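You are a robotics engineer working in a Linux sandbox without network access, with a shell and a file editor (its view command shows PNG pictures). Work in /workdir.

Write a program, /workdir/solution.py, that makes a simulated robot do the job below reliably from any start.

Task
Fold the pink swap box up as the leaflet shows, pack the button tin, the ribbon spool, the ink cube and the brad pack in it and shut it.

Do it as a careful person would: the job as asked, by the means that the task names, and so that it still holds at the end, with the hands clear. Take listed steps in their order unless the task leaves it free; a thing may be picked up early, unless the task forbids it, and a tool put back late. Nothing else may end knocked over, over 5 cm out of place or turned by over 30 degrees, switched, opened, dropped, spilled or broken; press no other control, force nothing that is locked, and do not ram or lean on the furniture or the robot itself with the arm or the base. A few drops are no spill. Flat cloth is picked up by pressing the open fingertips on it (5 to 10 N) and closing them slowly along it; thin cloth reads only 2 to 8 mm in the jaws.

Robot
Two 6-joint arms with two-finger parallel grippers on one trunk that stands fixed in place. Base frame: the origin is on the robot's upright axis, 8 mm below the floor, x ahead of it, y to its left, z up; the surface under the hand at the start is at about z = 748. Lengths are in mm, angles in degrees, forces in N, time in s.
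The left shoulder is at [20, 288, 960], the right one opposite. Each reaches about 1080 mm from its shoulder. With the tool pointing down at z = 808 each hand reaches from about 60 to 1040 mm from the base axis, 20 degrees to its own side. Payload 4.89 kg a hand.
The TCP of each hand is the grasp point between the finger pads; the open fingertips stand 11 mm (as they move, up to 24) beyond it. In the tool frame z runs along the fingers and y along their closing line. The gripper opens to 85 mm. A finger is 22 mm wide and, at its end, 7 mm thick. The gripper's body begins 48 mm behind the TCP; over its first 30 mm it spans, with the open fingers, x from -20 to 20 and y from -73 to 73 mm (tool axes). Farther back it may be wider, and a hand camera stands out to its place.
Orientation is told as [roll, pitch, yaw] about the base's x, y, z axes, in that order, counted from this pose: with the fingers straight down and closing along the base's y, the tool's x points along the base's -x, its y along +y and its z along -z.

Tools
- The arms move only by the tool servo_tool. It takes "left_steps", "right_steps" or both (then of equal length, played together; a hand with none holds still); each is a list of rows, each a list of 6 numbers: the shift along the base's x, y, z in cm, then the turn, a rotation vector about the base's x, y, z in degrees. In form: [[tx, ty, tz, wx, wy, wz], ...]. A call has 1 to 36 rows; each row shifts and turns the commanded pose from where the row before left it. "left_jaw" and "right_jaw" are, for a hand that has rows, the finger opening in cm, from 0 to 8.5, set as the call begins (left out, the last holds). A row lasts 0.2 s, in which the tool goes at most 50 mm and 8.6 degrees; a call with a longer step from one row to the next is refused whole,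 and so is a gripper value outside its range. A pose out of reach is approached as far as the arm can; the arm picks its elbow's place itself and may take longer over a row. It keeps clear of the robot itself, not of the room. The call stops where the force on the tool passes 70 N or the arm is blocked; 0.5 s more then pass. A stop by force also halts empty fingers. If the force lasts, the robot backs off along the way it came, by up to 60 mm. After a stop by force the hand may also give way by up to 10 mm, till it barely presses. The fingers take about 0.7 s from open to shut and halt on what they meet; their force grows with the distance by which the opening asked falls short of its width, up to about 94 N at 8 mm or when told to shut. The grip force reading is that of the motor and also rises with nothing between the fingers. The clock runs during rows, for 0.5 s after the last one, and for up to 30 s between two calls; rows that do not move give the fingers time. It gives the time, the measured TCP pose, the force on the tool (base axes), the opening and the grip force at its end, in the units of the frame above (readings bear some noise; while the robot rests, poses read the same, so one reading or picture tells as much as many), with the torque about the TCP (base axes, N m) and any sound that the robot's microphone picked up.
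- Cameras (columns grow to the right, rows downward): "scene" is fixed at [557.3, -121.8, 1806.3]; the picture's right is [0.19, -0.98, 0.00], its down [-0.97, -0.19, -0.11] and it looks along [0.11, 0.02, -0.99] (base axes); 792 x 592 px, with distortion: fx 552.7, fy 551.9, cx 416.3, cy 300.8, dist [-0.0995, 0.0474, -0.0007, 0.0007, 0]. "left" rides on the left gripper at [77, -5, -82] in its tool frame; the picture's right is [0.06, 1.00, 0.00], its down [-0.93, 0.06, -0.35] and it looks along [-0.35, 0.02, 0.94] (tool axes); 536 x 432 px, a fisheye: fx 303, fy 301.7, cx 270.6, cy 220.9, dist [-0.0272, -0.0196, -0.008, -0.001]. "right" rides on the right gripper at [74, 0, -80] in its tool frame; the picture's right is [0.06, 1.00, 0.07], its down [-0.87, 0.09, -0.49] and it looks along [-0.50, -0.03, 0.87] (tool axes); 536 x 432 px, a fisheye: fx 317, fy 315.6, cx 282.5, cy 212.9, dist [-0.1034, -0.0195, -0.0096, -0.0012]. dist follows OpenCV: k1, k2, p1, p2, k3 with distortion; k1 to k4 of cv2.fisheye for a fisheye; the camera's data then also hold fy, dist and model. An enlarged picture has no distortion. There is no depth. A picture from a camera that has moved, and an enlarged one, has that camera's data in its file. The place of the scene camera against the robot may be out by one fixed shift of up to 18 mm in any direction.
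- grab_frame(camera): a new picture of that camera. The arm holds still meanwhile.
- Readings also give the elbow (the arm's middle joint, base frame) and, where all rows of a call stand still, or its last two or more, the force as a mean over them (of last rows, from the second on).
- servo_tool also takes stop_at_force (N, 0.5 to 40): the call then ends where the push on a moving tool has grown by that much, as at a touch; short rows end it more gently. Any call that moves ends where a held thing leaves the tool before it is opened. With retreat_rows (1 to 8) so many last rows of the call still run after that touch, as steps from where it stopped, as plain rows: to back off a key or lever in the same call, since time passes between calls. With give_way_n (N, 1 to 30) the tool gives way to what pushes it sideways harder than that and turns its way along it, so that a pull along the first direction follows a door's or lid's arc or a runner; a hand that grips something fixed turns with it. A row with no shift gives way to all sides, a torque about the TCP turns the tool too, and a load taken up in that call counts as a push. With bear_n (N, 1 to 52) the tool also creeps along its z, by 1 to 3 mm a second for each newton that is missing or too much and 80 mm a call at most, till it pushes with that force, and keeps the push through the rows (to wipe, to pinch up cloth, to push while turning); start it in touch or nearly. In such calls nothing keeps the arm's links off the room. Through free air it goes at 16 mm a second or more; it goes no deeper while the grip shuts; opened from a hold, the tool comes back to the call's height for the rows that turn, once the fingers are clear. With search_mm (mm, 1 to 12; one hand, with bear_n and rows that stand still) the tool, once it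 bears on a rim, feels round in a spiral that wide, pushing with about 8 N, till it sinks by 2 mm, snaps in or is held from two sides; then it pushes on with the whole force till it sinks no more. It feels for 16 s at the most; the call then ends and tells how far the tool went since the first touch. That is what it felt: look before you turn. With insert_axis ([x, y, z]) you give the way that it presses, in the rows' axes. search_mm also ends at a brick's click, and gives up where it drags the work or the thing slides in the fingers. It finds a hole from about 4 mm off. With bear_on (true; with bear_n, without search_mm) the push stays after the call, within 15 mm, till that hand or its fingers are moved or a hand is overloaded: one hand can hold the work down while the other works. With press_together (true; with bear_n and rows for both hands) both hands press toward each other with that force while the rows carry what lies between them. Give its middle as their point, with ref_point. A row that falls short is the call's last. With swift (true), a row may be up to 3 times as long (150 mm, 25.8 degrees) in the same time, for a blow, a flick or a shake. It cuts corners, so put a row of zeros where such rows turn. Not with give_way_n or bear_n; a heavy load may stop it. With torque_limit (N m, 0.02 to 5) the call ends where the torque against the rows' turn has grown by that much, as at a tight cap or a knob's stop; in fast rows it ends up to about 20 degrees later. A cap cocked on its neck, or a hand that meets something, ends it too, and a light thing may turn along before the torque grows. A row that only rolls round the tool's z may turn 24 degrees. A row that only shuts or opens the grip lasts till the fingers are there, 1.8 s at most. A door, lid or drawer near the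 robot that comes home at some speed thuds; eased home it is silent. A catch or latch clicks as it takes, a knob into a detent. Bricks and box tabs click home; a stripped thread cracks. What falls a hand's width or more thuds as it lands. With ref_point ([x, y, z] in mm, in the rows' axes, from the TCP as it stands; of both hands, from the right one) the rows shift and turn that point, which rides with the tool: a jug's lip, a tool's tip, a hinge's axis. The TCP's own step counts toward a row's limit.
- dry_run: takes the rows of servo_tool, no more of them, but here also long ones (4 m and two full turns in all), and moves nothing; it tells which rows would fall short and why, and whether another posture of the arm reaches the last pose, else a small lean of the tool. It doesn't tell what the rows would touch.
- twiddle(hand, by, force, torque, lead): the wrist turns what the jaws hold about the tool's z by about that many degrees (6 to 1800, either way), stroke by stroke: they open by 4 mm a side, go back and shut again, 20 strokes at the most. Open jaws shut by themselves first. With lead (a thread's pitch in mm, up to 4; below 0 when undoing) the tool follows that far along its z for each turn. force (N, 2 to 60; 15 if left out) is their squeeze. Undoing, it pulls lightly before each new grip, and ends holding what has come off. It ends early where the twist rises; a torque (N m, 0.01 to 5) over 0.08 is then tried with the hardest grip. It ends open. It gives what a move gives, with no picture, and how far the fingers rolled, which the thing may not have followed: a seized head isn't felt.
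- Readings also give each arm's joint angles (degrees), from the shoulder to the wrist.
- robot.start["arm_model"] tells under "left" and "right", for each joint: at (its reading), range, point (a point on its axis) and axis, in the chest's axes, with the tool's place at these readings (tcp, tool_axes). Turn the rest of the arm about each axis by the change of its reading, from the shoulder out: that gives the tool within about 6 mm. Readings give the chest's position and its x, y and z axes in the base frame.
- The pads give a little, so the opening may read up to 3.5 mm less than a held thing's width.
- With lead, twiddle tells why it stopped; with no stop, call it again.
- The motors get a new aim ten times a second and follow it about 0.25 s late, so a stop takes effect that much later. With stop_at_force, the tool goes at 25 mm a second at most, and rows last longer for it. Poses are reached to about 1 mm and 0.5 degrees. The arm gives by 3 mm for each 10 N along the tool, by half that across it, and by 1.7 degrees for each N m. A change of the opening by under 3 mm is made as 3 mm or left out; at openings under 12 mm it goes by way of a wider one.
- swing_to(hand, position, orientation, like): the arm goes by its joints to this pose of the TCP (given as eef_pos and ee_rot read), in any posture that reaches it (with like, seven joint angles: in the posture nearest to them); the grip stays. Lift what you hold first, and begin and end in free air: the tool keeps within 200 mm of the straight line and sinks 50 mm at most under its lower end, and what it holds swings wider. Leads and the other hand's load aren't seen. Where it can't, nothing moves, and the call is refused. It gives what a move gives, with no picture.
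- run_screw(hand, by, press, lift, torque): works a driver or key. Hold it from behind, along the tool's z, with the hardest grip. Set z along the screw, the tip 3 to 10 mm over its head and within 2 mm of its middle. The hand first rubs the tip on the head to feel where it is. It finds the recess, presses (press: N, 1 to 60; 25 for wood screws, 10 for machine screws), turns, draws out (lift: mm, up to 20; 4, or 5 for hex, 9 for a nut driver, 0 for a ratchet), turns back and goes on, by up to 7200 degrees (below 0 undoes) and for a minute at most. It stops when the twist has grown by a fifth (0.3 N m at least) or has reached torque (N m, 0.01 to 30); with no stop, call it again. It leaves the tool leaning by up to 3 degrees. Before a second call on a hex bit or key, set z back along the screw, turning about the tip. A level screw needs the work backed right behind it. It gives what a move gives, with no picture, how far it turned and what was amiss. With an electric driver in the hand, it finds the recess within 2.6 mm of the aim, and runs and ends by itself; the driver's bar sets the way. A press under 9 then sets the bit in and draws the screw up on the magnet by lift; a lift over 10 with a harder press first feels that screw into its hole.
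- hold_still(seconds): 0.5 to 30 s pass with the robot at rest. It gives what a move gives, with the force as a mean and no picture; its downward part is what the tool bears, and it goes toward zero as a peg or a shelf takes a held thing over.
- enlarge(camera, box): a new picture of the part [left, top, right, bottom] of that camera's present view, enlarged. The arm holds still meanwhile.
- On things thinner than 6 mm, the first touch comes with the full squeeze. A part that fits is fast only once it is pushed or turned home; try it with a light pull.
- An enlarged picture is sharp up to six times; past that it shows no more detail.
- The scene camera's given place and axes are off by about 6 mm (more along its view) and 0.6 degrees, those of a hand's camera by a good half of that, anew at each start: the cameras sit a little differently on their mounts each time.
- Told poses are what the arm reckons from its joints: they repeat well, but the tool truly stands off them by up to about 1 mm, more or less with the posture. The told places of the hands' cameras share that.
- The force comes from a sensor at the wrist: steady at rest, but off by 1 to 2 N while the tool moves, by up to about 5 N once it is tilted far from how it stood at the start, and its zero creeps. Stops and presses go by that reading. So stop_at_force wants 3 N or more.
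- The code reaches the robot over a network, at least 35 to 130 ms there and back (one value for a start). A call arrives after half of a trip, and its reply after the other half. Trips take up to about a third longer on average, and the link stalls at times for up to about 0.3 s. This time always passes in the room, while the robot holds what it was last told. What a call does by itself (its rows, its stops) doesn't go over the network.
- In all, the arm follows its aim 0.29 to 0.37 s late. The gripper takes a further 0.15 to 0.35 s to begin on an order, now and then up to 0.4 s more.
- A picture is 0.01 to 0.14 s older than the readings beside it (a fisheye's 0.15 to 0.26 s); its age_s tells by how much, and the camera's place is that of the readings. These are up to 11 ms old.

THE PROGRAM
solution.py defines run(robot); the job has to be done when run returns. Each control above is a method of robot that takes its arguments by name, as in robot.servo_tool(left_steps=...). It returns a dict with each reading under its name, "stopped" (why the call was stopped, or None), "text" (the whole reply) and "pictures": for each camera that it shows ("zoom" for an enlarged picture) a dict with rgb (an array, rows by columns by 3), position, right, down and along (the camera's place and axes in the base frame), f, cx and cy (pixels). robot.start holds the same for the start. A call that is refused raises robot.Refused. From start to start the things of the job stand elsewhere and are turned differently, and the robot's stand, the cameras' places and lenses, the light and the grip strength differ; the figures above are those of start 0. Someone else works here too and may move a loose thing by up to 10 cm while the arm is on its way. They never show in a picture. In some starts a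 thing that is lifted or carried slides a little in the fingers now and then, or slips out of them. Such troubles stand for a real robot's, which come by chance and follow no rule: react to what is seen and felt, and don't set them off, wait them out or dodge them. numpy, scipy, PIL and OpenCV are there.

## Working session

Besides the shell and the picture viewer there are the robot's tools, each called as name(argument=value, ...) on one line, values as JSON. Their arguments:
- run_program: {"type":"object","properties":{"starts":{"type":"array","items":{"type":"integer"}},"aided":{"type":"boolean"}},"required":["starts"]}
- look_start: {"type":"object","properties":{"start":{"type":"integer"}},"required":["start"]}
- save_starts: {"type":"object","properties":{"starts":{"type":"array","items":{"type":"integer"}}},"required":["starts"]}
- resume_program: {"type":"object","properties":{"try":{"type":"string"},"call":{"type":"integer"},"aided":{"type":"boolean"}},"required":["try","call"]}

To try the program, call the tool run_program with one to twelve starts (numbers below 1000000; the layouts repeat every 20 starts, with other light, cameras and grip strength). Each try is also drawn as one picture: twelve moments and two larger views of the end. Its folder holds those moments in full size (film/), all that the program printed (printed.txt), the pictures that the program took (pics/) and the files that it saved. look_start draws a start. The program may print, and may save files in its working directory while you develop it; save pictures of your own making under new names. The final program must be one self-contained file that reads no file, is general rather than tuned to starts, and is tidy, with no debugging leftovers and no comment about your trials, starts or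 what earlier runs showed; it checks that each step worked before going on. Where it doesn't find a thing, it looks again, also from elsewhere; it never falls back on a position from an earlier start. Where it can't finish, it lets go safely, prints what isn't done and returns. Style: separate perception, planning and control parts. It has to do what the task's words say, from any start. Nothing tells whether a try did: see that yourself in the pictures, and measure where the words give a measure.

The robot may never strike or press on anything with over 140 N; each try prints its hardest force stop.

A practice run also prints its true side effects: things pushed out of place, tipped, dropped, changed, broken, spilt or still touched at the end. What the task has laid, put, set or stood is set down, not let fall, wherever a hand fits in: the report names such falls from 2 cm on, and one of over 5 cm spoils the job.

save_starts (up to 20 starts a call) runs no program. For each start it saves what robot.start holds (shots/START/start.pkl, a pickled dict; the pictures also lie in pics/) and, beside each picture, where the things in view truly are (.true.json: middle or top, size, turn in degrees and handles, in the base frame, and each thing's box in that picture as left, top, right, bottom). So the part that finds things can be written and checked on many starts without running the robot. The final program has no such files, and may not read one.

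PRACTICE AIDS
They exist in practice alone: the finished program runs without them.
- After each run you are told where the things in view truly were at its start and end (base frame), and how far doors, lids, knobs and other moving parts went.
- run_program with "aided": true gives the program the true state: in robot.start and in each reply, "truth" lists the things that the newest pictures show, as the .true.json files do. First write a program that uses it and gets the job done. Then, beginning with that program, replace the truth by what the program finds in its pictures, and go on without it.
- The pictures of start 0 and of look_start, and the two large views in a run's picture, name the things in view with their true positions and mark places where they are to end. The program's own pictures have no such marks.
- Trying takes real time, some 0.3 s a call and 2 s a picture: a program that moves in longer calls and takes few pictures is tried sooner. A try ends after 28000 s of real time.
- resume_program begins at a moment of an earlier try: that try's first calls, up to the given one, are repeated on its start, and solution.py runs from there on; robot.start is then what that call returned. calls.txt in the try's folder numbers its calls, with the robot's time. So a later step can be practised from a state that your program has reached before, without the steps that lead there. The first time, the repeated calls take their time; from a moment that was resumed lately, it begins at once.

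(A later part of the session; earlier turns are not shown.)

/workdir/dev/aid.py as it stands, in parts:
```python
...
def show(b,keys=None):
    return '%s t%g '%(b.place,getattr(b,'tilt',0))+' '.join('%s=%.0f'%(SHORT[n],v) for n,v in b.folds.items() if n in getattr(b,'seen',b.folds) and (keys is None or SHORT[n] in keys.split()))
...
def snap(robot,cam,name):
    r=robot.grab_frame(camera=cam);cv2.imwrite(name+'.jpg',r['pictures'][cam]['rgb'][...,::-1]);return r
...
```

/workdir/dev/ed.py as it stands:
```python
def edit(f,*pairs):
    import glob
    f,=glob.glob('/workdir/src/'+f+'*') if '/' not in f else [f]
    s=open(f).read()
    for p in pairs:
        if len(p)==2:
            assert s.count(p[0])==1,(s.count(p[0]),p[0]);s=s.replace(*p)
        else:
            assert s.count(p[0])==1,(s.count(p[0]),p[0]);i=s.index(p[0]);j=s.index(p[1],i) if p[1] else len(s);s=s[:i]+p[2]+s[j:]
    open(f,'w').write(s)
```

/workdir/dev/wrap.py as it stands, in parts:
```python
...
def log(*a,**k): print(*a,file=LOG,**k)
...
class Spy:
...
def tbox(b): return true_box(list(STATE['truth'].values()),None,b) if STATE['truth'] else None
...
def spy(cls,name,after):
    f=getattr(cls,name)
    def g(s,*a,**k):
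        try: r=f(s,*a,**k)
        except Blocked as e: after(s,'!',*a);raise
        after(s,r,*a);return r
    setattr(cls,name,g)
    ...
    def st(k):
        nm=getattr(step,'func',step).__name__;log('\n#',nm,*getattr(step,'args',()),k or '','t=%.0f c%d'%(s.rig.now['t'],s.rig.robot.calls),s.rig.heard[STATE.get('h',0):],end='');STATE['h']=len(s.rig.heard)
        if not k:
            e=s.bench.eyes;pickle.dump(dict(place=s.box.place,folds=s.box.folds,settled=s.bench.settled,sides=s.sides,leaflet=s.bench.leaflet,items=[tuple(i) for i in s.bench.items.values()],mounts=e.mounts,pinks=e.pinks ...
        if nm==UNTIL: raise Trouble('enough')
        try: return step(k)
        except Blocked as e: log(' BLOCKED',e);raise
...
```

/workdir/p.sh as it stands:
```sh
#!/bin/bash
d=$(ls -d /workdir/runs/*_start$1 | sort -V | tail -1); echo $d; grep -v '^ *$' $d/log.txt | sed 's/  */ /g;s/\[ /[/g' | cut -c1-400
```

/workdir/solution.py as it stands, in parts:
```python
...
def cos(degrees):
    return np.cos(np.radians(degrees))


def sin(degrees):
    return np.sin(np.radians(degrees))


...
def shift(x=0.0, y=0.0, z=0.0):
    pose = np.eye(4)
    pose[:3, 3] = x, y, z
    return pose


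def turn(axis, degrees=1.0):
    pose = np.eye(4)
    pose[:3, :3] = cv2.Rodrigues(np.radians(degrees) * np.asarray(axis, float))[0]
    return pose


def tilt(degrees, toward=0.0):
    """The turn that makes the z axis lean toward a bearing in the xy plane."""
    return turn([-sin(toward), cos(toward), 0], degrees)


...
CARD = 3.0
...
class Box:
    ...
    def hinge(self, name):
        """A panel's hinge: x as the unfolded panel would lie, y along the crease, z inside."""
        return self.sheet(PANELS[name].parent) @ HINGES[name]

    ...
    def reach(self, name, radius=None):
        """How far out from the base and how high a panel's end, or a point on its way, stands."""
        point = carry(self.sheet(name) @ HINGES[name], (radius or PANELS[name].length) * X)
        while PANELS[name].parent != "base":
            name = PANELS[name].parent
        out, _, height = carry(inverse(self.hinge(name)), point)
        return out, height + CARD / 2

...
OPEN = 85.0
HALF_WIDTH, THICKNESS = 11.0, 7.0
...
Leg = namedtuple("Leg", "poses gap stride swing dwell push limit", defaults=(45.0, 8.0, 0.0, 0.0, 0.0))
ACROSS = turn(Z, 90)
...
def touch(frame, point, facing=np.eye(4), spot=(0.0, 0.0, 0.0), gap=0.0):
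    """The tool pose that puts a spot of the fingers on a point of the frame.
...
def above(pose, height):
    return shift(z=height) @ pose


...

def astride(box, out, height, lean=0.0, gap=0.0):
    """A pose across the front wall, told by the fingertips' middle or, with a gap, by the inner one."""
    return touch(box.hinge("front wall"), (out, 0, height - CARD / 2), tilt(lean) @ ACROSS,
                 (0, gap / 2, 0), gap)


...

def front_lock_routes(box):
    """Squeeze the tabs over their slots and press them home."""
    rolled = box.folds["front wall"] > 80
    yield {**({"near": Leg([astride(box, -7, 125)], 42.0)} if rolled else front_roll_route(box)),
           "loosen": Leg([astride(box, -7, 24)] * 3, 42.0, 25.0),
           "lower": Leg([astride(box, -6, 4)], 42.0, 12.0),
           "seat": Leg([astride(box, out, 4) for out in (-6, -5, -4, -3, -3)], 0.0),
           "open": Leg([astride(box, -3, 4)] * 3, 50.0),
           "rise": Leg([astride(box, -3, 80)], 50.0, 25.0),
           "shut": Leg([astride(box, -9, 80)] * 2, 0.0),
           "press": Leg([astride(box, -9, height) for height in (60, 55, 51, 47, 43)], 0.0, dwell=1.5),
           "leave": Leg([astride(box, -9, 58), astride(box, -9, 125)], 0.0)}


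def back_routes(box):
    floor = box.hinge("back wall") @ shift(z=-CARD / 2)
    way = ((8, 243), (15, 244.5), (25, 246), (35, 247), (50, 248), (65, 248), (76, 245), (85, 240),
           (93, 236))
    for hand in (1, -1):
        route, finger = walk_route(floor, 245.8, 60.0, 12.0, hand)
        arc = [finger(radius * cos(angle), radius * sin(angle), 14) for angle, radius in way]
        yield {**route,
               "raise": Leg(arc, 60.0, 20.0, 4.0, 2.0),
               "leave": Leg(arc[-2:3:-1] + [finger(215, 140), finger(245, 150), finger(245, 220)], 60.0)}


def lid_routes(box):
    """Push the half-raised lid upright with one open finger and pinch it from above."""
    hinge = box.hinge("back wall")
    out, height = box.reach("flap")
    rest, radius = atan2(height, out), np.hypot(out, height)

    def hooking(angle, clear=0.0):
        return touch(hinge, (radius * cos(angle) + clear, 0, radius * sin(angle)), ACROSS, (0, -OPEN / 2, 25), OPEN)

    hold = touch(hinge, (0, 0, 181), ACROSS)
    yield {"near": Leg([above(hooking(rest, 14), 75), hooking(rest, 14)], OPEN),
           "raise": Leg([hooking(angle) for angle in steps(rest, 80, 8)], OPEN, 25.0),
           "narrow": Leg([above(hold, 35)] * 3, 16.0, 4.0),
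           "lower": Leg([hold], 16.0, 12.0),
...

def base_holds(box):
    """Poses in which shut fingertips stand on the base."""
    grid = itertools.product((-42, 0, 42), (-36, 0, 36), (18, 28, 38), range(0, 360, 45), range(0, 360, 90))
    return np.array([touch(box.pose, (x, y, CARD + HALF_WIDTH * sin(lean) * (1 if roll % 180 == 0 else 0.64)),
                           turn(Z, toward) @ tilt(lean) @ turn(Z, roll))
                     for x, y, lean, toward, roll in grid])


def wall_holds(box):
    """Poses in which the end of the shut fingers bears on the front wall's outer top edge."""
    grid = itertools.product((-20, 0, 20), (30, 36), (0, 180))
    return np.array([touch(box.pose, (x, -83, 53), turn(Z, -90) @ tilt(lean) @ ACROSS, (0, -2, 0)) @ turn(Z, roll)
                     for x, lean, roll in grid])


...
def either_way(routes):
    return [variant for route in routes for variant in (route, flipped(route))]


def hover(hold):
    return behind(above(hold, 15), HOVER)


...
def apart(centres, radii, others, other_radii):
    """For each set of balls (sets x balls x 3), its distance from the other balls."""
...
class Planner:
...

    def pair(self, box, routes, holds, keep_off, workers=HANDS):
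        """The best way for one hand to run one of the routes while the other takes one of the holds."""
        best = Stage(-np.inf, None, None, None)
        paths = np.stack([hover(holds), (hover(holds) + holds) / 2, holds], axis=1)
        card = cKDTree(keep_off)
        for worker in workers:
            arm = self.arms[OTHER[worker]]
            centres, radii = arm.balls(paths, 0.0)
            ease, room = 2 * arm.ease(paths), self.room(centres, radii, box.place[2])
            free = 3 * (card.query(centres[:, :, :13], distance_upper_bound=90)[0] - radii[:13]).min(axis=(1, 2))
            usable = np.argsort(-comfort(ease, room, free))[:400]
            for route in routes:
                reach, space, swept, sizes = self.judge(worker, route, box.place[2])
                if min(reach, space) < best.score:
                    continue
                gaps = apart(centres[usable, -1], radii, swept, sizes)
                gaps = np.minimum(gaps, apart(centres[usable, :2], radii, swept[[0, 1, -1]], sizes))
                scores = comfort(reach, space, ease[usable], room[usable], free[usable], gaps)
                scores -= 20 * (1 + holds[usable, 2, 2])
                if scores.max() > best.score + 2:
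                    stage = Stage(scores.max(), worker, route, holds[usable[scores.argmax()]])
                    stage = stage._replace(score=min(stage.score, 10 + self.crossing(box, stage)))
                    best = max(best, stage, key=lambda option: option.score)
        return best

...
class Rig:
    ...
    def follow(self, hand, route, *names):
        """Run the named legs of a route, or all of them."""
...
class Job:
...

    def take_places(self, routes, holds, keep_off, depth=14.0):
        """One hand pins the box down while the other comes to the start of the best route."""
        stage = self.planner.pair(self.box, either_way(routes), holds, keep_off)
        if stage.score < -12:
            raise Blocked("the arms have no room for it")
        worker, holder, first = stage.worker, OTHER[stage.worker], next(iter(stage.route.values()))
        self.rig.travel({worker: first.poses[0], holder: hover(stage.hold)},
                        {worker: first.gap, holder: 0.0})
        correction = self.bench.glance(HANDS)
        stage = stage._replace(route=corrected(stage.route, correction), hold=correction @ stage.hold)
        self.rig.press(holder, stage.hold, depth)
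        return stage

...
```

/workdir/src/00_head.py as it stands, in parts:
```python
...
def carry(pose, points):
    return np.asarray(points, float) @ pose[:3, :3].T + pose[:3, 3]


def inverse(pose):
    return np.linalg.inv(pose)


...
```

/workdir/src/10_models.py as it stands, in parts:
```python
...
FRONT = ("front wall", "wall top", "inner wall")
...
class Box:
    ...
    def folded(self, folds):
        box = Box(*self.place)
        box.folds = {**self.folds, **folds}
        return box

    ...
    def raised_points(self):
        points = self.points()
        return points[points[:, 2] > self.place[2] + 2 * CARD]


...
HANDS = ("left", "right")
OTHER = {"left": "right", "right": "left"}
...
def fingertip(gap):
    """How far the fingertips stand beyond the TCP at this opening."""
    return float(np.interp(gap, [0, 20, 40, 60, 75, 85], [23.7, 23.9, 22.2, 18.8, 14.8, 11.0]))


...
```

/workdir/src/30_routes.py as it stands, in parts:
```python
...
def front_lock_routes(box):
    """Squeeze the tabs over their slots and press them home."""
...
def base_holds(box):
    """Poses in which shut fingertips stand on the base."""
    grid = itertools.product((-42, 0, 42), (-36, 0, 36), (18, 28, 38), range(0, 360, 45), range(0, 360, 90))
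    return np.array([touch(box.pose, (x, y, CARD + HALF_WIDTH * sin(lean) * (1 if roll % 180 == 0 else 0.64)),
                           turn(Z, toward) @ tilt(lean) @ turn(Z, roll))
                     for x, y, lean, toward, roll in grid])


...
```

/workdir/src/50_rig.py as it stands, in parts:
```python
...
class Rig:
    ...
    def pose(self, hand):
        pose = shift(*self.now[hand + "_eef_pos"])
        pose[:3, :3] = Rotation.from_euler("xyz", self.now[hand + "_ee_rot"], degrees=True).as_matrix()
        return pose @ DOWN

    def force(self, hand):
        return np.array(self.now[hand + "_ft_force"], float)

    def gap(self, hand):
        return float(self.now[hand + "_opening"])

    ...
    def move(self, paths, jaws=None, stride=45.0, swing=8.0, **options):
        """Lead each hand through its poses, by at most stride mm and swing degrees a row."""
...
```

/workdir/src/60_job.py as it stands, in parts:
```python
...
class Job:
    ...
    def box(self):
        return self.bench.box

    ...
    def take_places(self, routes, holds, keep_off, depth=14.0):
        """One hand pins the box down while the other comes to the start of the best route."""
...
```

```bash
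cd /workdir && ./p.sh 9 | tail -n +18; ./p.sh 37 | sed -n '1,12p;/raise_front/,$p'; ./p.sh 38; ./p.sh 34 | sed -n '/raise_front/,$p' | head -8
```

```text
# square_side left side t=220 c108 gl 0.8 0.97 press r 31N dwell 15N 32N ls=92 l: [0 0 0] 
 L15 0.94 ls=93
# square_side right side t=237 c121 gl 0.7 0.97 press l 31N dwell 32N 13N rs=92 r: [-1 1 -1] 
 L16 0.95 rs=92
# raise_front t=255 c134 gl 1.2 0.93 press l 32N feel -2.0mm 2.4N feel -2.0mm 6.0N dwell 32N 3N iw=12 wt=82 fw=80 lfe=89 ls=88 rs=89 r: [0 0 -1] 
 L17 0.96 fw=44 wt=39(-5) iw=10(+7) ls=88 rs=89
# lock_front t=290 c152 gl 1.2 0.92 press r 33N
 STOP@166 stopped in row 4 (right hand): the force on the tool passed its limit at 103 N (the readings are from after the stop); the commanded pose is now the measured one []
 l: [0 -13 20] BLOCKED stopped in row 4 (right hand): the force on the tool passed its limit at 103 N (the readings are from after the stop); the commanded pose is now the measured one
 L18 0.98 fw=41 wt=56(+4) iw=55(-4) ls=91 rs=91 lfe=88
# lock_front 1 t=329 c174 gl 0.4 0.97 press l 36N
 STOP@181 stopped in row 3 (right hand): the held thing left the tool; the commanded pose is now the measured one []
 STOP@184 stopped in row 4 (right hand): the held thing left the tool; the commanded pose is now the measured one []
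 STOP@190 stopped in row 3 (right hand): the held thing left the tool; the commanded pose is now the measured one []
 dwell 40N 20N iw=70 wt=52 fw=54 rfe=94 lfe=94 r: [-1 0 -1] 
 L19 0.95 fw=51 wt=50 iw=63 lfe=90
# lock_front 2 t=379 c200 gl 0.3 0.96 press r 31N dwell 24N 31N iw=88 wt=36 fw=44 rfe=92 l: [0 0 0] 
 L20 0.97 fw=43 wt=51(+23) iw=48(-24) rs=92 lfe=94(+6)
# lock_front 3 t=418 c223 gl 0.7 0.97 press l 37N
 STOP@237 stopped in row 4 (right hand): the held thing left the tool; the commanded pose is now the measured one []
 dwell 39N 23N iw=90 wt=35 rfe=94 r: [0 0 -2] 
 L21 0.97 wt=41(+15) iw=57(-15) lfe=95(+7)
# lock_front 4 t=454 c247 gl 0.5 0.97 press l 40N dwell 37N 20N iw=91 wt=34 rfe=93 r: [0 0 -1] 
 L22 0.97 wt=50(+25) iw=48(-25) lfe=95(+7)
real 809.1948430538177
/workdir/runs/045_start37
# get_ready t=0 c0 I1 bra [2.3 -2. 0.4] I2 ink [0.7 -1.3 1.6] I3 rib [-0.5 -1.2] I4 but [2.2 -2.2]
 L5 err [-2.3 -2.5 3. 0.2] 0.84 
 press l 13N
 L6 0.79 
 room [-45. -45.] room [-60. -45.]
# raise_side 0 t=22 c17 room [-45. -45.] gl 0.0 0.91 press r 19N feel 0.0mm 5.0N feel -2.0mm 7.1N dwell 12N 19N ls=159 lfe=-73 lbe=-73 l: [0 1 0] 
 L7 0.96 ls=93 lfe=-42 lbe=-39
# raise_side 1 t=60 c36 room [-60. -45.] gl 0.5 0.93 l: [0 1 0] 
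 L8 0.96 ls=89
 gl 0.9 0.92 press r 23N feel 0.0mm 3.4N feel -1.7mm 6.6N dwell 12N 23N rs=158 rfe=-70 rbe=-70 l: [-1 0 0] 
 L9 0.96 rs=92 rfe=-39 rbe=-36
# raise_front t=278 c145 gl 0.3 0.83 press l 28N feel 2.8mm 1.3N feel 0.0mm 8.4N dwell 27N 5N iw=10 wt=78 fw=90 rfe=90 lfe=90 ls=89 r: [1 -1 -1] 
 L16 0.97 fw=51 wt=31(-11) iw=14(+13) ls=88 rs=89 rfe=86
# lock_front t=312 c165 gl 0.5 0.94 press l 33N
 STOP@174 stopped in row 6 (left hand): the force on the tool passed its limit at 70 N (the readings are from after the stop); the commanded pose is now the measured one []
 r: [1 -3 5] BLOCKED stopped in row 6 (left hand): the force on the tool passed its limit at 70 N (the readings are from after the stop); the commanded pose is now the measured one
 L17 moved [-22. -37. 5.] 0.94 wt=68(+15) iw=45(-21) lfe=89 rfe=96(+9)
# lock_front 1 t=341 c182 gl 0.4 0.95 press l 37N dwell 38N 6N iw=95 fw=34 wt=32 rfe=88 r: [2 0 0] 
 L18 0.91 fw=40 wt=33(+9) iw=67(-8) ls=92 rfe=94(+6)
# lock_front 2 t=383 c205 gl 0.7 0.96 press l 37N dwell 34N 20N iw=94 wt=30 fw=47 r: [1 -1 0] 
 L19 0.94 fw=46 wt=34(+14) iw=63(-12) rfe=96(+8)
# lock_front 3 t=422 c228 gl 0.8 0.98 press l 37N dwell 34N 19N iw=95 wt=30 r: [2 0 0] 
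 L20 0.93 fw=44 wt=26(+7) iw=70(-6) rfe=95(+7)
# lock_front 4 t=461 c251 gl 0.5 0.96 press l 38N dwell 35N 21N iw=94 wt=30 fw=48 r: [2 -1 0] 
 L21 0.96 fw=47 wt=33(+13) iw=65(-11) rfe=96(+8)
real 811.4573276042938
/workdir/runs/045_start38
# get_ready t=0 c0 I1 bra [0.3 -1.2 -0.1] I2 ink [0.3 -1.6 -0.7] I3 rib [-1.2 -0.4] I4 but [-1.2 -1.7]
 L5 0.92 
 press l 15N
 L6 0.94 
 room [-30. -15.] room [0. -75.]
# raise_side 0 t=21 c17 room [-30. -15.] BLOCKED the arms have no room for it
 L7 0.96 
# raise_side 0 1 t=25 c21 room [-30. -15.] BLOCKED the arms have no room for it
 L8 0.95 
# raise_side 0 2 t=28 c25 room [-30. -15.] BLOCKED the arms have no room for it
 L9 0.96 
# raise_side 0 3 t=30 c29 room [-30. -15.] BLOCKED the arms have no room for it
 L10 0.95 
# raise_side 0 4 t=33 c33 room [-30. -15.] BLOCKED the arms have no room for it
 L11 0.96 
real 58.842551946640015
# raise_front t=289 c147 room [45. 45.]
 STOP@148 None ["right hand out of reach, approached as far as the arm can: row 2 (row 2: the arm would meet the robot's body; short by 5.0 mm and 0.0 degrees)"]
 BLOCKED a pose was out of reach
 L16 0.93 lfe=88(+4)
# raise_front 1 t=293 c152 room [45. 45.]
 STOP@153 None ["right hand out of reach, approached as far as the arm can: row 2 (row 2: the arm would meet the robot's body; short by 5.0 mm and 0.0 degrees)"]
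 BLOCKED a pose was out of reach
 L17 0.92 lfe=88(+4)
```

```bash
cd /workdir/runs && sed -n '158,168p' 045_start9/calls.txt | cut -c1-330; echo; sed -n '171,176p' 045_start37/calls.txt | cut -c1-330; ls
```

```text
158 302.2 s servo_tool
159 303.5 s servo_tool
160 304.7 s servo_tool
161 307.6 s servo_tool
162 309.8 s servo_tool
163 310.9 s servo_tool
164 313.1 s servo_tool
165 315.4 s servo_tool
166 316.6 s servo_tool
167 320.3 s servo_tool
168 322.4 s servo_tool

171 324.8 s servo_tool
172 326.2 s servo_tool
173 327.6 s servo_tool
174 329.3 s servo_tool
175 331.7 s servo_tool
176 334.0 s servo_tool
002_start0
004_start0
005_start0
006_start0
007_start0
008_start0
009_start0
010_start0
010_start20
010_start7
011_start0
012_start0
013_start0
014_start0
015_start0
016_start0
017_start0
018_start0
019_start0
020_start0
021_start0
022_start0
023_start0
024_start0
025_start0
026_start0
027_start0
028_start0
029_start0
030_start0
030_start9
031_start9
032_start9
033_start9
034_start9
035_start9
036_start9
037_start9
038_start9
039_start9
040_start13
040_start9
041_start13
042_start13
043_start13
044_start13
045_start34
045_start37
045_start38
045_start9
```

```bash
cd /workdir && cat > dev/x_lock.py <<'E'
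def both(keys):
    def after(s,r,*a):
        b=STATE['job'].box;t=tbox(b);log('\n   c%d'%s.robot.calls,*['%s%s F%s g%.0f/%.0f'%(h[0],carry(inverse(b.pose)@s.pose(h),(0,0,fingertip(s.gap(h)))).round().astype(int),(b.pose[:3,:3].T@s.force(h)).round().astype(int),s.gap(h),s.now[h+'_grasp_force']) for h in HANDS],t and show(t,keys).split(']')[1],t and carry(inverse(b.pose),t.place[:3])[:2],s.heard,end='')
    spy(Rig,'play',after)
def places(job,routes=None,depth=14):
    keep=np.vstack([job.box.folded(dict(zip(FRONT,(90,90,f)))).raised_points() for f in (0,45)]+[job.box.raised_points()])
    return job.take_places(routes or front_lock_routes(job.box),base_holds(job.box),keep,depth)
E
cat dev/x_lock.py - <<'E' | ./rs.sh 045_start37/state_165
def main(job):
    both('fw wt iw');rig=job.rig;st=places(job);h=st.worker
    log(job.box.pose[:3,:3].T@st.hold[:3,:3])
    for n in ('near','roll','turn','clasp'):
        l=st.route[n]
        for p in (l.poses if n=='roll' else l.poses[-1:]): rig.move({h:[p]},{h:l.gap},l.stride)
    snap(rig.robot,OTHER[h],'a');snap(rig.robot,h,'b')
    rig.move({h:st.route['rock'].poses},{h:0})
E
```

```text
(no output)
```

resume_program(try="045_start37", call=165, aided=true)

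```text
start 37: the program ran to its end; ended at 333 s after 16 calls; force stops 1, the hardest at 70 N; side effects: swap is still touched; swap front is still touched; swap inner is still touched; picture: runs/046_start37/film.png
truly, at the start (base frame, mm): pink swap box middle [692.0, 353.0, 732.0], turned -30.0 degrees; button tin middle [935.0, 162.0, 746.0], turned 81.0 degrees; pink swap box inside top [693.0, 354.0, 733.0], turned -30.0 degrees; ribbon spool middle [813.0, 159.0, 746.0], turned -156.0 degrees; ink cube middle [865.0, 202.0, 745.0], turned -155.0 degrees; brad pack middle [885.0, 105.0, 745.0], turned 69.0 degrees; pink swap box left front ear middle [537.0, 318.0, 732.0], turned to -0.0 degrees (shut 90.0, open 0.0); pink swap box left side middle [591.0, 411.0, 732.0], turned to 0.0 degrees (shut 90.0, open 0.0); pink swap box left back ear middle [644.0, 503.0, 732.0], turned to 0.0 degrees (shut 90.0, open 0.0); pink swap box front wall middle [639.0, 260.0, 732.0], turned to -0.0 degrees (shut 90.0, open 0.0); pink swap box wall top middle [625.0, 236.0, 732.0], turned to -0.0 degrees (shut 90.0, open 0.0); pink swap box inner wall middle [611.0, 211.0, 732.0], turned to -0.0 degrees (shut 90.0, open 0.0); pink swap box back wall middle [745.0, 445.0, 732.0], turned to -0.0 degrees (shut 90.0, open 0.0); pink swap box left lid wing middle [706.0, 589.0, 732.0], turned to 0.0 degrees (shut 90.0, open 0.0); pink swap box right front ear middle [739.0, 201.0, 732.0], turned to -0.0 degrees (shut 90.0, open 0.0); pink swap box right side middle [793.0, 294.0, 732.0], turned to 0.0 degrees (shut 90.0, open 0.0)
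truly, at the end (base frame, mm): pink swap box middle [642.0, 316.0, 734.0], turned -30.0 degrees; button tin middle [935.0, 162.0, 746.0], turned 81.0 degrees; pink swap box inside top [642.0, 317.0, 735.0], turned -30.0 degrees; ribbon spool middle [813.0, 159.0, 746.0], turned -156.0 degrees; ink cube middle [865.0, 202.0, 745.0], turned -155.0 degrees; brad pack middle [885.0, 105.0, 745.0], turned 69.0 degrees; pink swap box wall top middle [604.0, 249.0, 787.0], turned to 65.4 degrees (shut 90.0, open 0.0); pink swap box inner wall middle [605.0, 251.0, 764.0], turned to 114.5 degrees (shut 90.0, open 0.0); pink swap box front wall middle [602.0, 245.0, 761.0], turned to 90.5 degrees (shut 90.0, open 0.0); pink swap box left front ear middle [549.0, 279.0, 761.0], turned to 90.0 degrees (shut 90.0, open 0.0); pink swap box left back ear middle [627.0, 417.0, 757.0], turned to 85.2 degrees (shut 90.0, open 0.0); pink swap box back wall middle [695.0, 408.0, 732.0], turned to 1.4 degrees (shut 90.0, open 0.0); pink swap box right back ear middle [737.0, 355.0, 757.0], turned to 84.6 degrees (shut 90.0, open 0.0); pink swap box left side middle [562.0, 361.0, 759.0], turned to 90.0 degrees (shut 90.0, open 0.0); pink swap box right side middle [721.0, 271.0, 759.0], turned to 90.0 degrees (shut 90.0, open 0.0); pink swap box lid middle [745.0, 496.0, 732.0], turned to -0.0 degrees (shut 90.0, open 0.0)
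truly, parts that move: pink swap box left front ear turns from 90 (shut) to 0 (open) degrees: -0 at the start, -73.1 to 143.4 on the way, 90 at the end; pink swap box left side turns from 90 (shut) to 0 (open) degrees: 0 at the start, 0 to 159.2 on the way, 90 at the end; pink swap box left back ear turns from 90 (shut) to 0 (open) degrees: 0 at the start, -73 to 146.3 on the way, 85.2 at the end; pink swap box front wall turns from 90 (shut) to 0 (open) degrees: -0 at the start, -0 to 90.5 on the way, 90.5 at the end; pink swap box wall top turns from 90 (shut) to 0 (open) degrees: -0 at the start, -0.2 to 98.1 on the way, 65.4 at the end; pink swap box inner wall turns from 90 (shut) to 0 (open) degrees: -0 at the start, -0.7 to 114.5 on the way, 114.5 at the end; pink swap box back wall turns from 90 (shut) to 0 (open) degrees: -0 at the start, -0 to 1.4 on the way, 1.4 at the end; pink swap box left lid wing turns from 90 (shut) to 0 (open) degrees: 0 at the start, 0 to 0 on the way, 0 at the end
```

```bash
cd /workdir && ./p.sh 37 | head -24
```

```text
/workdir/runs/046_start37
 c1 l[-34 70 111] F[-1 2 0] g0/40 r[0 -179 126] F[2 0 2] g52/0 t0 fw=50 wt=42 iw=2 [-0.7 1.2] gl 0.4 0.93
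 c4 l[1 36 7] F[-4 -5 33] g0/61 r[0 -180 127] F[2 0 2] g52/0 t0 fw=50 wt=42 iw=2 [-0.4 1.4] press l 33N[[-0.6 0.7 0.3]
 [0.6 0.7 -0.3]
 [-0.5 0. -0.9]]
 c5 l[1 36 7] F[-4 -5 33] g0/62 r[0 -179 69] F[2 0 1] g52/0 t0 fw=50 wt=42 iw=2 [-0.4 1.4] 
 c6 l[1 36 7] F[-4 -5 33] g0/62 r[1 -146 69] F[2 0 2] g52/0 t0 fw=50 wt=42 iw=2 [-0.2 1.5] 
 c7 l[1 36 7] F[-3 -5 33] g0/62 r[0 -116 73] F[2 0 2] g52/0 t0 fw=66 wt=46 iw=2 [-0.1 1.6] 
 c8 l[1 36 7] F[-3 -5 33] g0/62 r[1 -86 66] F[2 -1 2] g52/0 t0 fw=82 wt=57 iw=4 [-0.2 1.8] 
 c9 l[1 36 7] F[-3 -4 33] g0/62 r[0 -67 49] F[2 -1 4] g52/1 t0 fw=90 wt=74 iw=8 [0. 1.9] 
 c10 l[1 36 7] F[-3 -4 33] g0/62 r[0 -64 39] F[2 -1 5] g52/2 t0 fw=90 wt=88 iw=11 [0. 1.9] 
 c11 l[1 36 7] F[-3 -4 32] g0/62 r[0 -65 31] F[1 -1 8] g52/2 t0 fw=90 wt=97 iw=16 [0. 1.9] 
 c12 l[1 36 7] F[-5 -3 33] g0/62 r[1 -65 29] F[4 0 7] g35/1 t0 fw=90 wt=98 iw=35 [0.2 2. ] 
 c13 l[1 36 7] F[-3 -3 33] g0/62 r[1 -70 26] F[1 1 6] g31/0 t0 fw=90 wt=98 iw=52 [0.2 2. ] 
 STOP@16 stopped in row 5 (left hand): the force on the tool passed its limit at 70 N (the readings are from after the stop); the commanded pose is now the measured one []
 c16 l[1 40 9] F[-4 2 5] g0/61 r[2 -71 30] F[1 -6 6] g10/72 t1 fw=90 wt=65 iw=114 [0.9 6.3] File "solution.py", line 1446, in move
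 self.play(tracks, jaws, **options)
 ~~~~~~~~~^^^^^^^^^^^^^^^^^^^^^^^^^
 File "solution.py", line 2082, in g
 try: r=f(s,*a,**k)
 ~^^^^^^^^^^
 File "solution.py", line 1417, in play
 return self.recover(stopped, {hand: track[done:] for hand, track in tracks.items()})
 ~~~~~~~~~~~~^^^^^^^^^^^^^^^^^^^^^^^^^^^^^^^^^^^^^^^^^^^^^^^^^^^^^^^^^^^^^^^^^
```

```bash
cd /workdir && python3 - <<'E'
exec(open('dev/ed.py').read())
edit('30',('def astride','def back_routes','''def front_lock_routes(box):
    """Roll the wall top and the inner wall over the ears, and clasp them with the tabs over their slots.

    The tabs would wedge on the base under a plain squeeze, so the hand rocks to lift them on.
    """
    def astride(out, height, lean=0.0, gap=0.0):
        return touch(box.hinge("front wall"), (out, aside, height - CARD / 2), tilt(lean) @ ACROSS,
                     (0, gap / 2, 0), gap)

    def spot(wall, over):
        top = min(97, max(over / 2, over - 10))
        out, height = box.folded(dict(zip(FRONT, (wall, top, over - top)))).reach("inner wall", 35)
        return out + CARD / 2 * sin(wall + over), height - 0.5

    def clasping(over, lean):
        out, height = spot(90, over)
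        gap = (1 - out) / cos(lean) + 30 * max(-sin(lean), 0)
        return Leg([astride(out + 1, height, lean, gap)] * 2, gap)

    for aside in (-30, 30):
        bends = (45, 42), (60, 55), (75, 70), (88, 85), (90, 100), (90, 112)
        if box.folds["inner wall"] < 30:
            out = 45 + max(box.reach("inner wall")[0], 0)
            near = Leg([astride(out, height, 20, 52) for height in (135, 78)], 52.0)
        else:
            way, bends = ((-5, 145), (-5, 76), (-57, 75)), bends[3:]
            near = Leg([astride(*point, 32, 70) for point in way], 70.0, 15.0)
        rock = zip(np.linspace(-9, -4, 11), np.clip(np.linspace(-13, 13, 11), -9, 8))
        yield {"near": near,
               "roll": Leg([astride(*spot(*bend), 20, 52) for bend in bends], 52.0, 10.0),
               "turn": clasping(132, 6),
               "clasp": clasping(150, -8),
               "rock": Leg([astride(out, 24, lean) for out, lean in rock], 0.0),
               "guide": Leg([astride(-3.3, 22)] * 4, 9.0),
               "open": Leg([astride(-3.3, 22), astride(-10, 22)] + [astride(-20, 24)] * 2, OPEN),
               "leave": Leg([astride(-20, 135)], OPEN, 25.0)}


'''),
('def base_holds','def wall_holds','''def base_holds(box, bearings=range(0, 360, 45)):
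    """Poses in which shut fingertips stand on the base, leaning toward one of the bearings."""
    grid = itertools.product((-42, 0, 42), (-36, 0, 36), (18, 28, 38), bearings, range(0, 360, 90))
    return np.array([touch(box.pose, (x, y, CARD + sin(lean) * (THICKNESS if roll % 180 else HALF_WIDTH)),
                           turn(Z, toward) @ tilt(lean) @ turn(Z, roll))
                     for x, y, lean, toward, roll in grid])


def tab_press(box, hold):
    """A hold on the base, moved to the wall top at the end toward which the hand leans."""
    local = inverse(box.pose) @ hold
    x, y, _ = carry(local, fingertip(0) * Z)
    return box.pose @ shift(-62 * np.sign(local[0, 2]) - x, -76 - y, 50.2) @ local


'''))
edit('40',('''    def pair(self, box, routes, holds, keep_off, workers=HANDS):
        """The best way for one hand to run one of the routes while the other takes one of the holds."""
''','''    def pair(self, box, routes, holds, keep_off, workers=HANDS, sequel=None):
        """The best way for one hand to run one of the routes while the other takes one of the holds.

        sequel(box, hold) gives a pose that the holding hand must be able to take next.
        """
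'''),
('''        paths = np.stack([hover(holds), (hover(holds) + holds) / 2, holds], axis=1)
''','''        later = [[sequel(box, hold) for hold in holds]] if sequel else []
        paths = np.stack([hover(holds), (hover(holds) + holds) / 2, holds, *later], axis=1)
'''),('centres[:, :, :13]','centres[:, :3, :13]'),('apart(centres[usable, -1], radii, swept, sizes)','apart(centres[usable, 2:], radii, swept, sizes)'))
edit('60',('''    def take_places(self, routes, holds, keep_off, depth=14.0):''','''    def take_places(self, routes, holds, keep_off, depth=14.0, sequel=None):'''),
('either_way(routes), holds, keep_off)','either_way(routes), holds, keep_off, sequel=sequel)'))
edit('/workdir/dev/x_lock.py',('base_holds(job.box),keep,depth)','base_holds(job.box,(-45,0,45,135,180,225)),keep,depth,tab_press)'))
E
cat dev/x_lock.py - <<'E' | ./rs.sh 045_start37/state_165
def main(job):
    both('fw wt iw');rig=job.rig;st=places(job,depth=10);h=st.worker;o=OTHER[h]
    log(st.score,job.box.pose[:3,:3].T@st.hold[:3,2])
    rig.follow(h,st.route,'near','roll','turn','clasp')
    rig.move({o:[above(st.hold,-2)]})
    rig.follow(h,st.route,'rock','guide')
    p=tab_press(job.box,st.hold)
    rig.move({o:[above(st.hold,75),above(p,20)]})
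    for z in (5,0,-3,-6,-9,-12,-15):
        rig.move({o:[above(p,z)]})
        if 'click' in rig.heard: break
    rig.move({o:[above(p,10),hover(p)]})
    rig.follow(h,st.route,'open','leave')
E
grep -c tab_press solution.py
```

```text
3
```

resume_program(try="045_start37", call=165, aided=true)

```text
start 37: the program ran to its end; ended at 347 s after 22 calls; force stops 0; side effects: none; picture: runs/047_start37/film.png
truly, at the start (base frame, mm): pink swap box middle [692.0, 353.0, 732.0], turned -30.0 degrees; button tin middle [935.0, 162.0, 746.0], turned 81.0 degrees; pink swap box inside top [693.0, 354.0, 733.0], turned -30.0 degrees; ribbon spool middle [813.0, 159.0, 746.0], turned -156.0 degrees; ink cube middle [865.0, 202.0, 745.0], turned -155.0 degrees; brad pack middle [885.0, 105.0, 745.0], turned 69.0 degrees; pink swap box left front ear middle [537.0, 318.0, 732.0], turned to -0.0 degrees (shut 90.0, open 0.0); pink swap box left side middle [591.0, 411.0, 732.0], turned to 0.0 degrees (shut 90.0, open 0.0); pink swap box left back ear middle [644.0, 503.0, 732.0], turned to 0.0 degrees (shut 90.0, open 0.0); pink swap box front wall middle [639.0, 260.0, 732.0], turned to -0.0 degrees (shut 90.0, open 0.0); pink swap box wall top middle [625.0, 236.0, 732.0], turned to -0.0 degrees (shut 90.0, open 0.0); pink swap box inner wall middle [611.0, 211.0, 732.0], turned to -0.0 degrees (shut 90.0, open 0.0); pink swap box back wall middle [745.0, 445.0, 732.0], turned to -0.0 degrees (shut 90.0, open 0.0); pink swap box left lid wing middle [706.0, 589.0, 732.0], turned to 0.0 degrees (shut 90.0, open 0.0); pink swap box right front ear middle [739.0, 201.0, 732.0], turned to -0.0 degrees (shut 90.0, open 0.0); pink swap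 box right side middle [793.0, 294.0, 732.0], turned to 0.0 degrees (shut 90.0, open 0.0)
truly, at the end (base frame, mm): pink swap box middle [638.0, 311.0, 732.0], turned -30.0 degrees; button tin middle [935.0, 162.0, 746.0], turned 81.0 degrees; pink swap box inside top [639.0, 313.0, 733.0], turned -30.0 degrees; ribbon spool middle [813.0, 159.0, 746.0], turned -156.0 degrees; ink cube middle [865.0, 202.0, 745.0], turned -155.0 degrees; brad pack middle [885.0, 105.0, 745.0], turned 69.0 degrees; pink swap box wall top middle [599.0, 243.0, 783.0], turned to 69.4 degrees (shut 90.0, open 0.0); pink swap box inner wall middle [601.0, 246.0, 759.0], turned to 109.2 degrees (shut 90.0, open 0.0); pink swap box right front ear middle [653.0, 212.0, 757.0], turned to 89.6 degrees (shut 90.0, open 0.0); pink swap box front wall middle [598.0, 240.0, 757.0], turned to 89.8 degrees (shut 90.0, open 0.0); pink swap box right side middle [718.0, 265.0, 757.0], turned to 89.9 degrees (shut 90.0, open 0.0); pink swap box left front ear middle [545.0, 274.0, 757.0], turned to 89.6 degrees (shut 90.0, open 0.0); pink swap box left side middle [559.0, 357.0, 757.0], turned to 89.9 degrees (shut 90.0, open 0.0); pink swap box right back ear middle [734.0, 349.0, 757.0], turned to 84.4 degrees (shut 90.0, open 0.0); pink swap box left back ear middle [624.0, 413.0, 757.0], turned to 85.1 degrees (shut 90.0, open 0.0); pink swap box back wall middle [692.0, 404.0, 732.0], turned to -0.0 degrees (shut 90.0, open 0.0)
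truly, parts that move: pink swap box left front ear turns from 90 (shut) to 0 (open) degrees: -0 at the start, -0 to 90 on the way, 89.6 at the end; pink swap box left side turns from 90 (shut) to 0 (open) degrees: 0 at the start, 0 to 90.1 on the way, 89.9 at the end; pink swap box left back ear turns from 90 (shut) to 0 (open) degrees: 0 at the start, 0 to 85.3 on the way, 85.1 at the end; pink swap box front wall turns from 90 (shut) to 0 (open) degrees: -0 at the start, -0 to 90.5 on the way, 89.8 at the end; pink swap box wall top turns from 90 (shut) to 0 (open) degrees: -0 at the start, -0 to 98.4 on the way, 69.4 at the end; pink swap box inner wall turns from 90 (shut) to 0 (open) degrees: -0 at the start, -0 to 118.4 on the way, 109.2 at the end; pink swap box back wall turns from 90 (shut) to 0 (open) degrees: -0 at the start, -1.4 to -0 on the way, -0 at the end; pink swap box left lid wing turns from 90 (shut) to 0 (open) degrees: 0 at the start, 0 to 0 on the way, 0 at the end
```

```bash
cd /workdir && ./p.sh 37 | head -30
```

```text
/workdir/runs/047_start37
 c1 l[-47 36 111] F[-1 2 0] g0/40 r[30 -178 126] F[2 0 2] g52/0 t0 fw=50 wt=42 iw=2 [-0.7 1.2] gl 0.8 0.93
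 c4 l[0 36 7] F[-2 -1 21] g0/62 r[29 -180 126] F[2 0 1] g52/0 t0 fw=50 wt=42 iw=2 [-0.5 0.3] press l 21N13.522856914571165 [0.5 -0. -0.9]
 c5 l[0 36 7] F[-3 -2 21] g0/62 r[30 -179 70] F[2 0 2] g52/0 t0 fw=50 wt=42 iw=2 [-0.6 0.4] 
 c6 l[0 36 7] F[-2 -1 21] g0/61 r[30 -66 33] F[2 -1 7] g52/2 t0 fw=90 wt=96 iw=13 [-0.6 0.4] 
 c7 l[0 36 7] F[-2 -1 21] g0/62 r[30 -66 29] F[1 0 6] g35/1 t0 fw=90 wt=98 iw=34 [-0.4 0.5] 
 c8 l[0 36 7] F[-2 0 21] g0/62 r[31 -71 27] F[0 1 6] g31/1 t0 fw=90 wt=98 iw=48 [-0.4 0.5] r:near+roll+turn+clasp [0 1 6] t0 bw=0 
 c9 l[0 36 8] F[0 1 3] g0/62 r[31 -71 27] F[0 1 7] g31/1 t0 fw=90 wt=98 iw=49 [-0.4 0.5] 
 c10 l[1 34 13] F[0 -6 16] g0/62 r[31 -75 29] F[4 15 6] g10/72 t3 fw=90 wt=60 iw=118 [1.2 4.9] 
 c11 l[-1 36 8] F[-2 0 4] g0/62 r[30 -78 22] F[1 1 1] g10/9 t0 fw=90 wt=70 iw=109 [1.1 0.7] r:rock+guide [1 1 1] t0 bw=0 
 c12 l[-62 -76 79] F[-1 2 0] g0/40 r[30 -78 22] F[1 0 0] g10/9 t0 fw=90 wt=69 iw=109 [0.8 0.1] 
 c13 l[-62 -76 64] F[-1 2 0] g0/40 r[31 -78 22] F[1 -1 1] g10/9 t0 fw=90 wt=69 iw=109 [0.8 0.1] 
 c14 l[-62 -76 60] F[0 1 3] g0/61 r[31 -78 22] F[1 0 1] g10/9 t0 fw=90 wt=69 iw=109 [0.8 0.1] 
 c15 l[-62 -76 59] F[-1 1 10] g0/62 r[31 -78 22] F[2 0 1] g10/8 t0 fw=90 wt=69 iw=109 [0.8 0.1] 
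 c16 l[-62 -76 59] F[-1 0 16] g0/62 r[31 -78 22] F[2 1 1] g10/8 t0 fw=90 wt=70 iw=109 [0.8 0.1] 
 c17 l[-62 -75 59] F[-2 -1 24] g0/62 r[31 -78 22] F[2 1 1] g10/8 t0 fw=90 wt=70 iw=109 [0.8 0.1] 
 c18 l[-62 -75 59] F[-2 -1 31] g0/61 r[31 -78 22] F[2 1 1] g10/8 t0 fw=90 wt=70 iw=109 [0.8 0.1] 
 c19 l[-62 -75 59] F[-3 -2 39] g0/62 r[31 -78 22] F[2 2 1] g10/8 t0 fw=90 wt=70 iw=109 [0.8 0.1] 
 c20 l[-109 -76 162] F[0 1 0] g0/40 r[30 -78 22] F[0 0 1] g10/8 t0 fw=90 wt=69 iw=109 [0.1 -0.1] 
 c21 l[-109 -76 162] F[-1 1 0] g0/40 r[31 -62 37] F[1 -1 0] g85/0 t0 fw=90 wt=69 iw=109 [0.1 -0.1] 
 c22 l[-109 -76 162] F[-1 1 0] g0/40 r[30 -61 148] F[1 0 0] g85/0 t0 fw=90 wt=69 iw=109 [0.1 -0.1] r:open+leave [1 0 0] t0 bw=-0 
```

```bash
cd /workdir && python3 - <<'E'
exec(open('dev/ed.py').read())
edit('/workdir/dev/x_lock.py',("t and carry(inverse(b.pose),t.place[:3])[:2]","t and 'tab %.2f %.1f'%t.reach('inner wall',51),t and carry(inverse(b.pose),t.place[:3])[:2]"))
E
cat dev/x_lock.py - <<'E' | ./rs.sh 045_start37/state_165
def main(job):
    rig=job.rig;st=places(job,depth=10);h=st.worker;o=OTHER[h]
    rig.follow(h,st.route,'near','roll','turn','clasp');both('fw wt iw')
    rig.move({o:[above(st.hold,-2)]})
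    rig.follow(h,st.route,'rock');rig.move({h:st.route['guide'].poses[:2]})
    p=tab_press(job.box,st.hold)
    rig.move({o:[above(st.hold,75),above(p,20)]})
    for z in (3,-4,-8,-12):
        rig.move({o:[above(p,z)]})
    rig.follow(h,st.route,'guide')
    if 'click' not in rig.heard: rig.move({o:[above(p,-19)]})
    rig.move({o:[above(p,10),hover(p)]})
    rig.follow(h,st.route,'open','leave')
E
```

```text
(no output)
```

resume_program(try="045_start37", call=165, aided=true)

```text
start 37: the program ran to its end; ended at 350 s after 21 calls; force stops 0; side effects: none; picture: runs/048_start37/film.png
truly, at the start (base frame, mm): pink swap box middle [692.0, 353.0, 732.0], turned -30.0 degrees; button tin middle [935.0, 162.0, 746.0], turned 81.0 degrees; pink swap box inside top [693.0, 354.0, 733.0], turned -30.0 degrees; ribbon spool middle [813.0, 159.0, 746.0], turned -156.0 degrees; ink cube middle [865.0, 202.0, 745.0], turned -155.0 degrees; brad pack middle [885.0, 105.0, 745.0], turned 69.0 degrees; pink swap box left front ear middle [537.0, 318.0, 732.0], turned to -0.0 degrees (shut 90.0, open 0.0); pink swap box left side middle [591.0, 411.0, 732.0], turned to 0.0 degrees (shut 90.0, open 0.0); pink swap box left back ear middle [644.0, 503.0, 732.0], turned to 0.0 degrees (shut 90.0, open 0.0); pink swap box front wall middle [639.0, 260.0, 732.0], turned to -0.0 degrees (shut 90.0, open 0.0); pink swap box wall top middle [625.0, 236.0, 732.0], turned to -0.0 degrees (shut 90.0, open 0.0); pink swap box inner wall middle [611.0, 211.0, 732.0], turned to -0.0 degrees (shut 90.0, open 0.0); pink swap box back wall middle [745.0, 445.0, 732.0], turned to -0.0 degrees (shut 90.0, open 0.0); pink swap box left lid wing middle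 [706.0, 589.0, 732.0], turned to 0.0 degrees (shut 90.0, open 0.0); pink swap box right front ear middle [739.0, 201.0, 732.0], turned to -0.0 degrees (shut 90.0, open 0.0); pink swap box right side middle [793.0, 294.0, 732.0], turned to 0.0 degrees (shut 90.0, open 0.0)
truly, at the end (base frame, mm): pink swap box middle [639.0, 313.0, 732.0], turned -30.0 degrees; button tin middle [935.0, 162.0, 746.0], turned 81.0 degrees; pink swap box inside top [640.0, 315.0, 733.0], turned -30.0 degrees; ribbon spool middle [813.0, 159.0, 746.0], turned -156.0 degrees; ink cube middle [865.0, 202.0, 745.0], turned -155.0 degrees; brad pack middle [885.0, 105.0, 745.0], turned 69.0 degrees; pink swap box wall top middle [600.0, 245.0, 782.0], turned to 87.2 degrees (shut 90.0, open 0.0); pink swap box inner wall middle [602.0, 249.0, 757.0], turned to 92.0 degrees (shut 90.0, open 0.0); pink swap box right front ear middle [654.0, 215.0, 757.0], turned to 89.6 degrees (shut 90.0, open 0.0); pink swap box front wall middle [598.0, 242.0, 757.0], turned to 89.4 degrees (shut 90.0, open 0.0); pink swap box right side middle [718.0, 268.0, 757.0], turned to 90.0 degrees (shut 90.0, open 0.0); pink swap box left front ear middle [546.0, 276.0, 757.0], turned to 89.6 degrees (shut 90.0, open 0.0); pink swap box left side middle [559.0, 359.0, 757.0], turned to 89.9 degrees (shut 90.0, open 0.0); pink swap box right back ear middle [734.0, 352.0, 757.0], turned to 84.4 degrees (shut 90.0, open 0.0); pink swap box left back ear middle [624.0, 415.0, 757.0], turned to 85.0 degrees (shut 90.0, open 0.0); pink swap box back wall middle [692.0, 406.0, 732.0], turned to -0.0 degrees (shut 90.0, open 0.0)
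truly, parts that move: pink swap box left front ear turns from 90 (shut) to 0 (open) degrees: -0 at the start, -0 to 90 on the way, 89.6 at the end; pink swap box left side turns from 90 (shut) to 0 (open) degrees: 0 at the start, 0 to 90 on the way, 89.9 at the end; pink swap box left back ear turns from 90 (shut) to 0 (open) degrees: 0 at the start, 0 to 85.3 on the way, 85 at the end; pink swap box front wall turns from 90 (shut) to 0 (open) degrees: -0 at the start, -0 to 90.5 on the way, 89.4 at the end; pink swap box wall top turns from 90 (shut) to 0 (open) degrees: -0 at the start, -0 to 98 on the way, 87.2 at the end; pink swap box inner wall turns from 90 (shut) to 0 (open) degrees: -0 at the start, -0 to 120.3 on the way, 92 at the end; pink swap box back wall turns from 90 (shut) to 0 (open) degrees: -0 at the start, -1.4 to -0 on the way, -0 at the end; pink swap box left lid wing turns from 90 (shut) to 0 (open) degrees: 0 at the start, 0 to 0 on the way, 0 at the end
```

```bash
cd /workdir && ./p.sh 37 | head -30
```

```text
/workdir/runs/048_start37
 gl 0.8 0.93 press l 21N
 STOP@8 stopped in row 3 (right hand): the held thing left the tool; the commanded pose is now the measured one []
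 r:near+roll+turn+clasp [0 1 5] t0 bw=0 
 c10 l[0 36 8] F[-1 1 6] g0/62 r[30 -71 24] F[-1 1 4] g29/0 t0 fw=90 wt=98 iw=52 tab -32.23 6.4 [-0.5 0.5] 
 c11 l[1 34 13] F[-1 -7 19] g0/62 r[30 -76 26] F[4 16 4] g10/71 t3 fw=90 wt=58 iw=120 tab -6.80 4.1 [1.1 4. ] r:rock [4 16 4] t3 bw=-1 
 c12 l[1 35 8] F[0 -3 7] g0/62 r[30 -76 26] F[1 4 7] g9/72 t0 fw=90 wt=62 iw=117 tab -6.13 3.7 [0.9 2.7] 
 c13 l[-62 -76 78] F[-1 1 0] g0/40 r[30 -77 26] F[2 2 10] g9/72 t0 fw=90 wt=63 iw=117 tab -6.14 3.7 [-0.2 1.9] 
 c14 l[-62 -76 61] F[0 1 0] g0/40 r[30 -77 26] F[1 1 10] g9/71 t0 fw=90 wt=63 iw=117 tab -6.14 3.7 [-0.2 1.9] 
 c15 l[-62 -76 60] F[-2 0 16] g0/39 r[30 -77 26] F[2 2 9] g9/72 t0 fw=90 wt=63 iw=117 tab -6.06 3.7 [0. 1.5] 
 c16 l[-62 -76 60] F[-2 -1 25] g0/39 r[30 -77 26] F[2 3 8] g9/72 t0 fw=90 wt=63 iw=117 tab -6.15 3.7 [0.1 1.3] 
 c17 l[-62 -76 60] F[-4 -2 35] g0/62 r[30 -77 26] F[3 4 8] g9/71 t0 fw=90 wt=63 iw=117 tab -6.15 3.7 [0.1 1.3] 
 c18 l[-61 -75 57] F[-3 2 28] g0/62 r[31 -77 25] F[1 -1 0] g10/0 t0 fw=90 wt=92 iw=88 tab -6.15 0.4 [0.1 1.3] heard: click, click r:guide [1 -1 0] t0 bw=-0 : click, click
 c19 l[-109 -76 161] F[0 1 0] g0/40 r[31 -76 25] F[1 0 0] g10/3 t0 fw=90 wt=89 iw=92 tab -6.16 0.9 [-0.8 2.2] heard: click, click
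 c20 l[-109 -75 161] F[-1 1 0] g0/40 r[31 -62 35] F[1 0 0] g85/0 t0 fw=89 wt=87 iw=92 tab -7.31 1.1 [-0.8 2.2] heard: click, click
 c21 l[-109 -75 161] F[-1 1 0] g0/39 r[31 -62 146] F[2 -1 0] g85/0 t0 fw=89 wt=87 iw=92 tab -7.31 1.1 [-0.8 2.2] heard: click, click r:open+leave [2 -1 0] t0 bw=-0 
```

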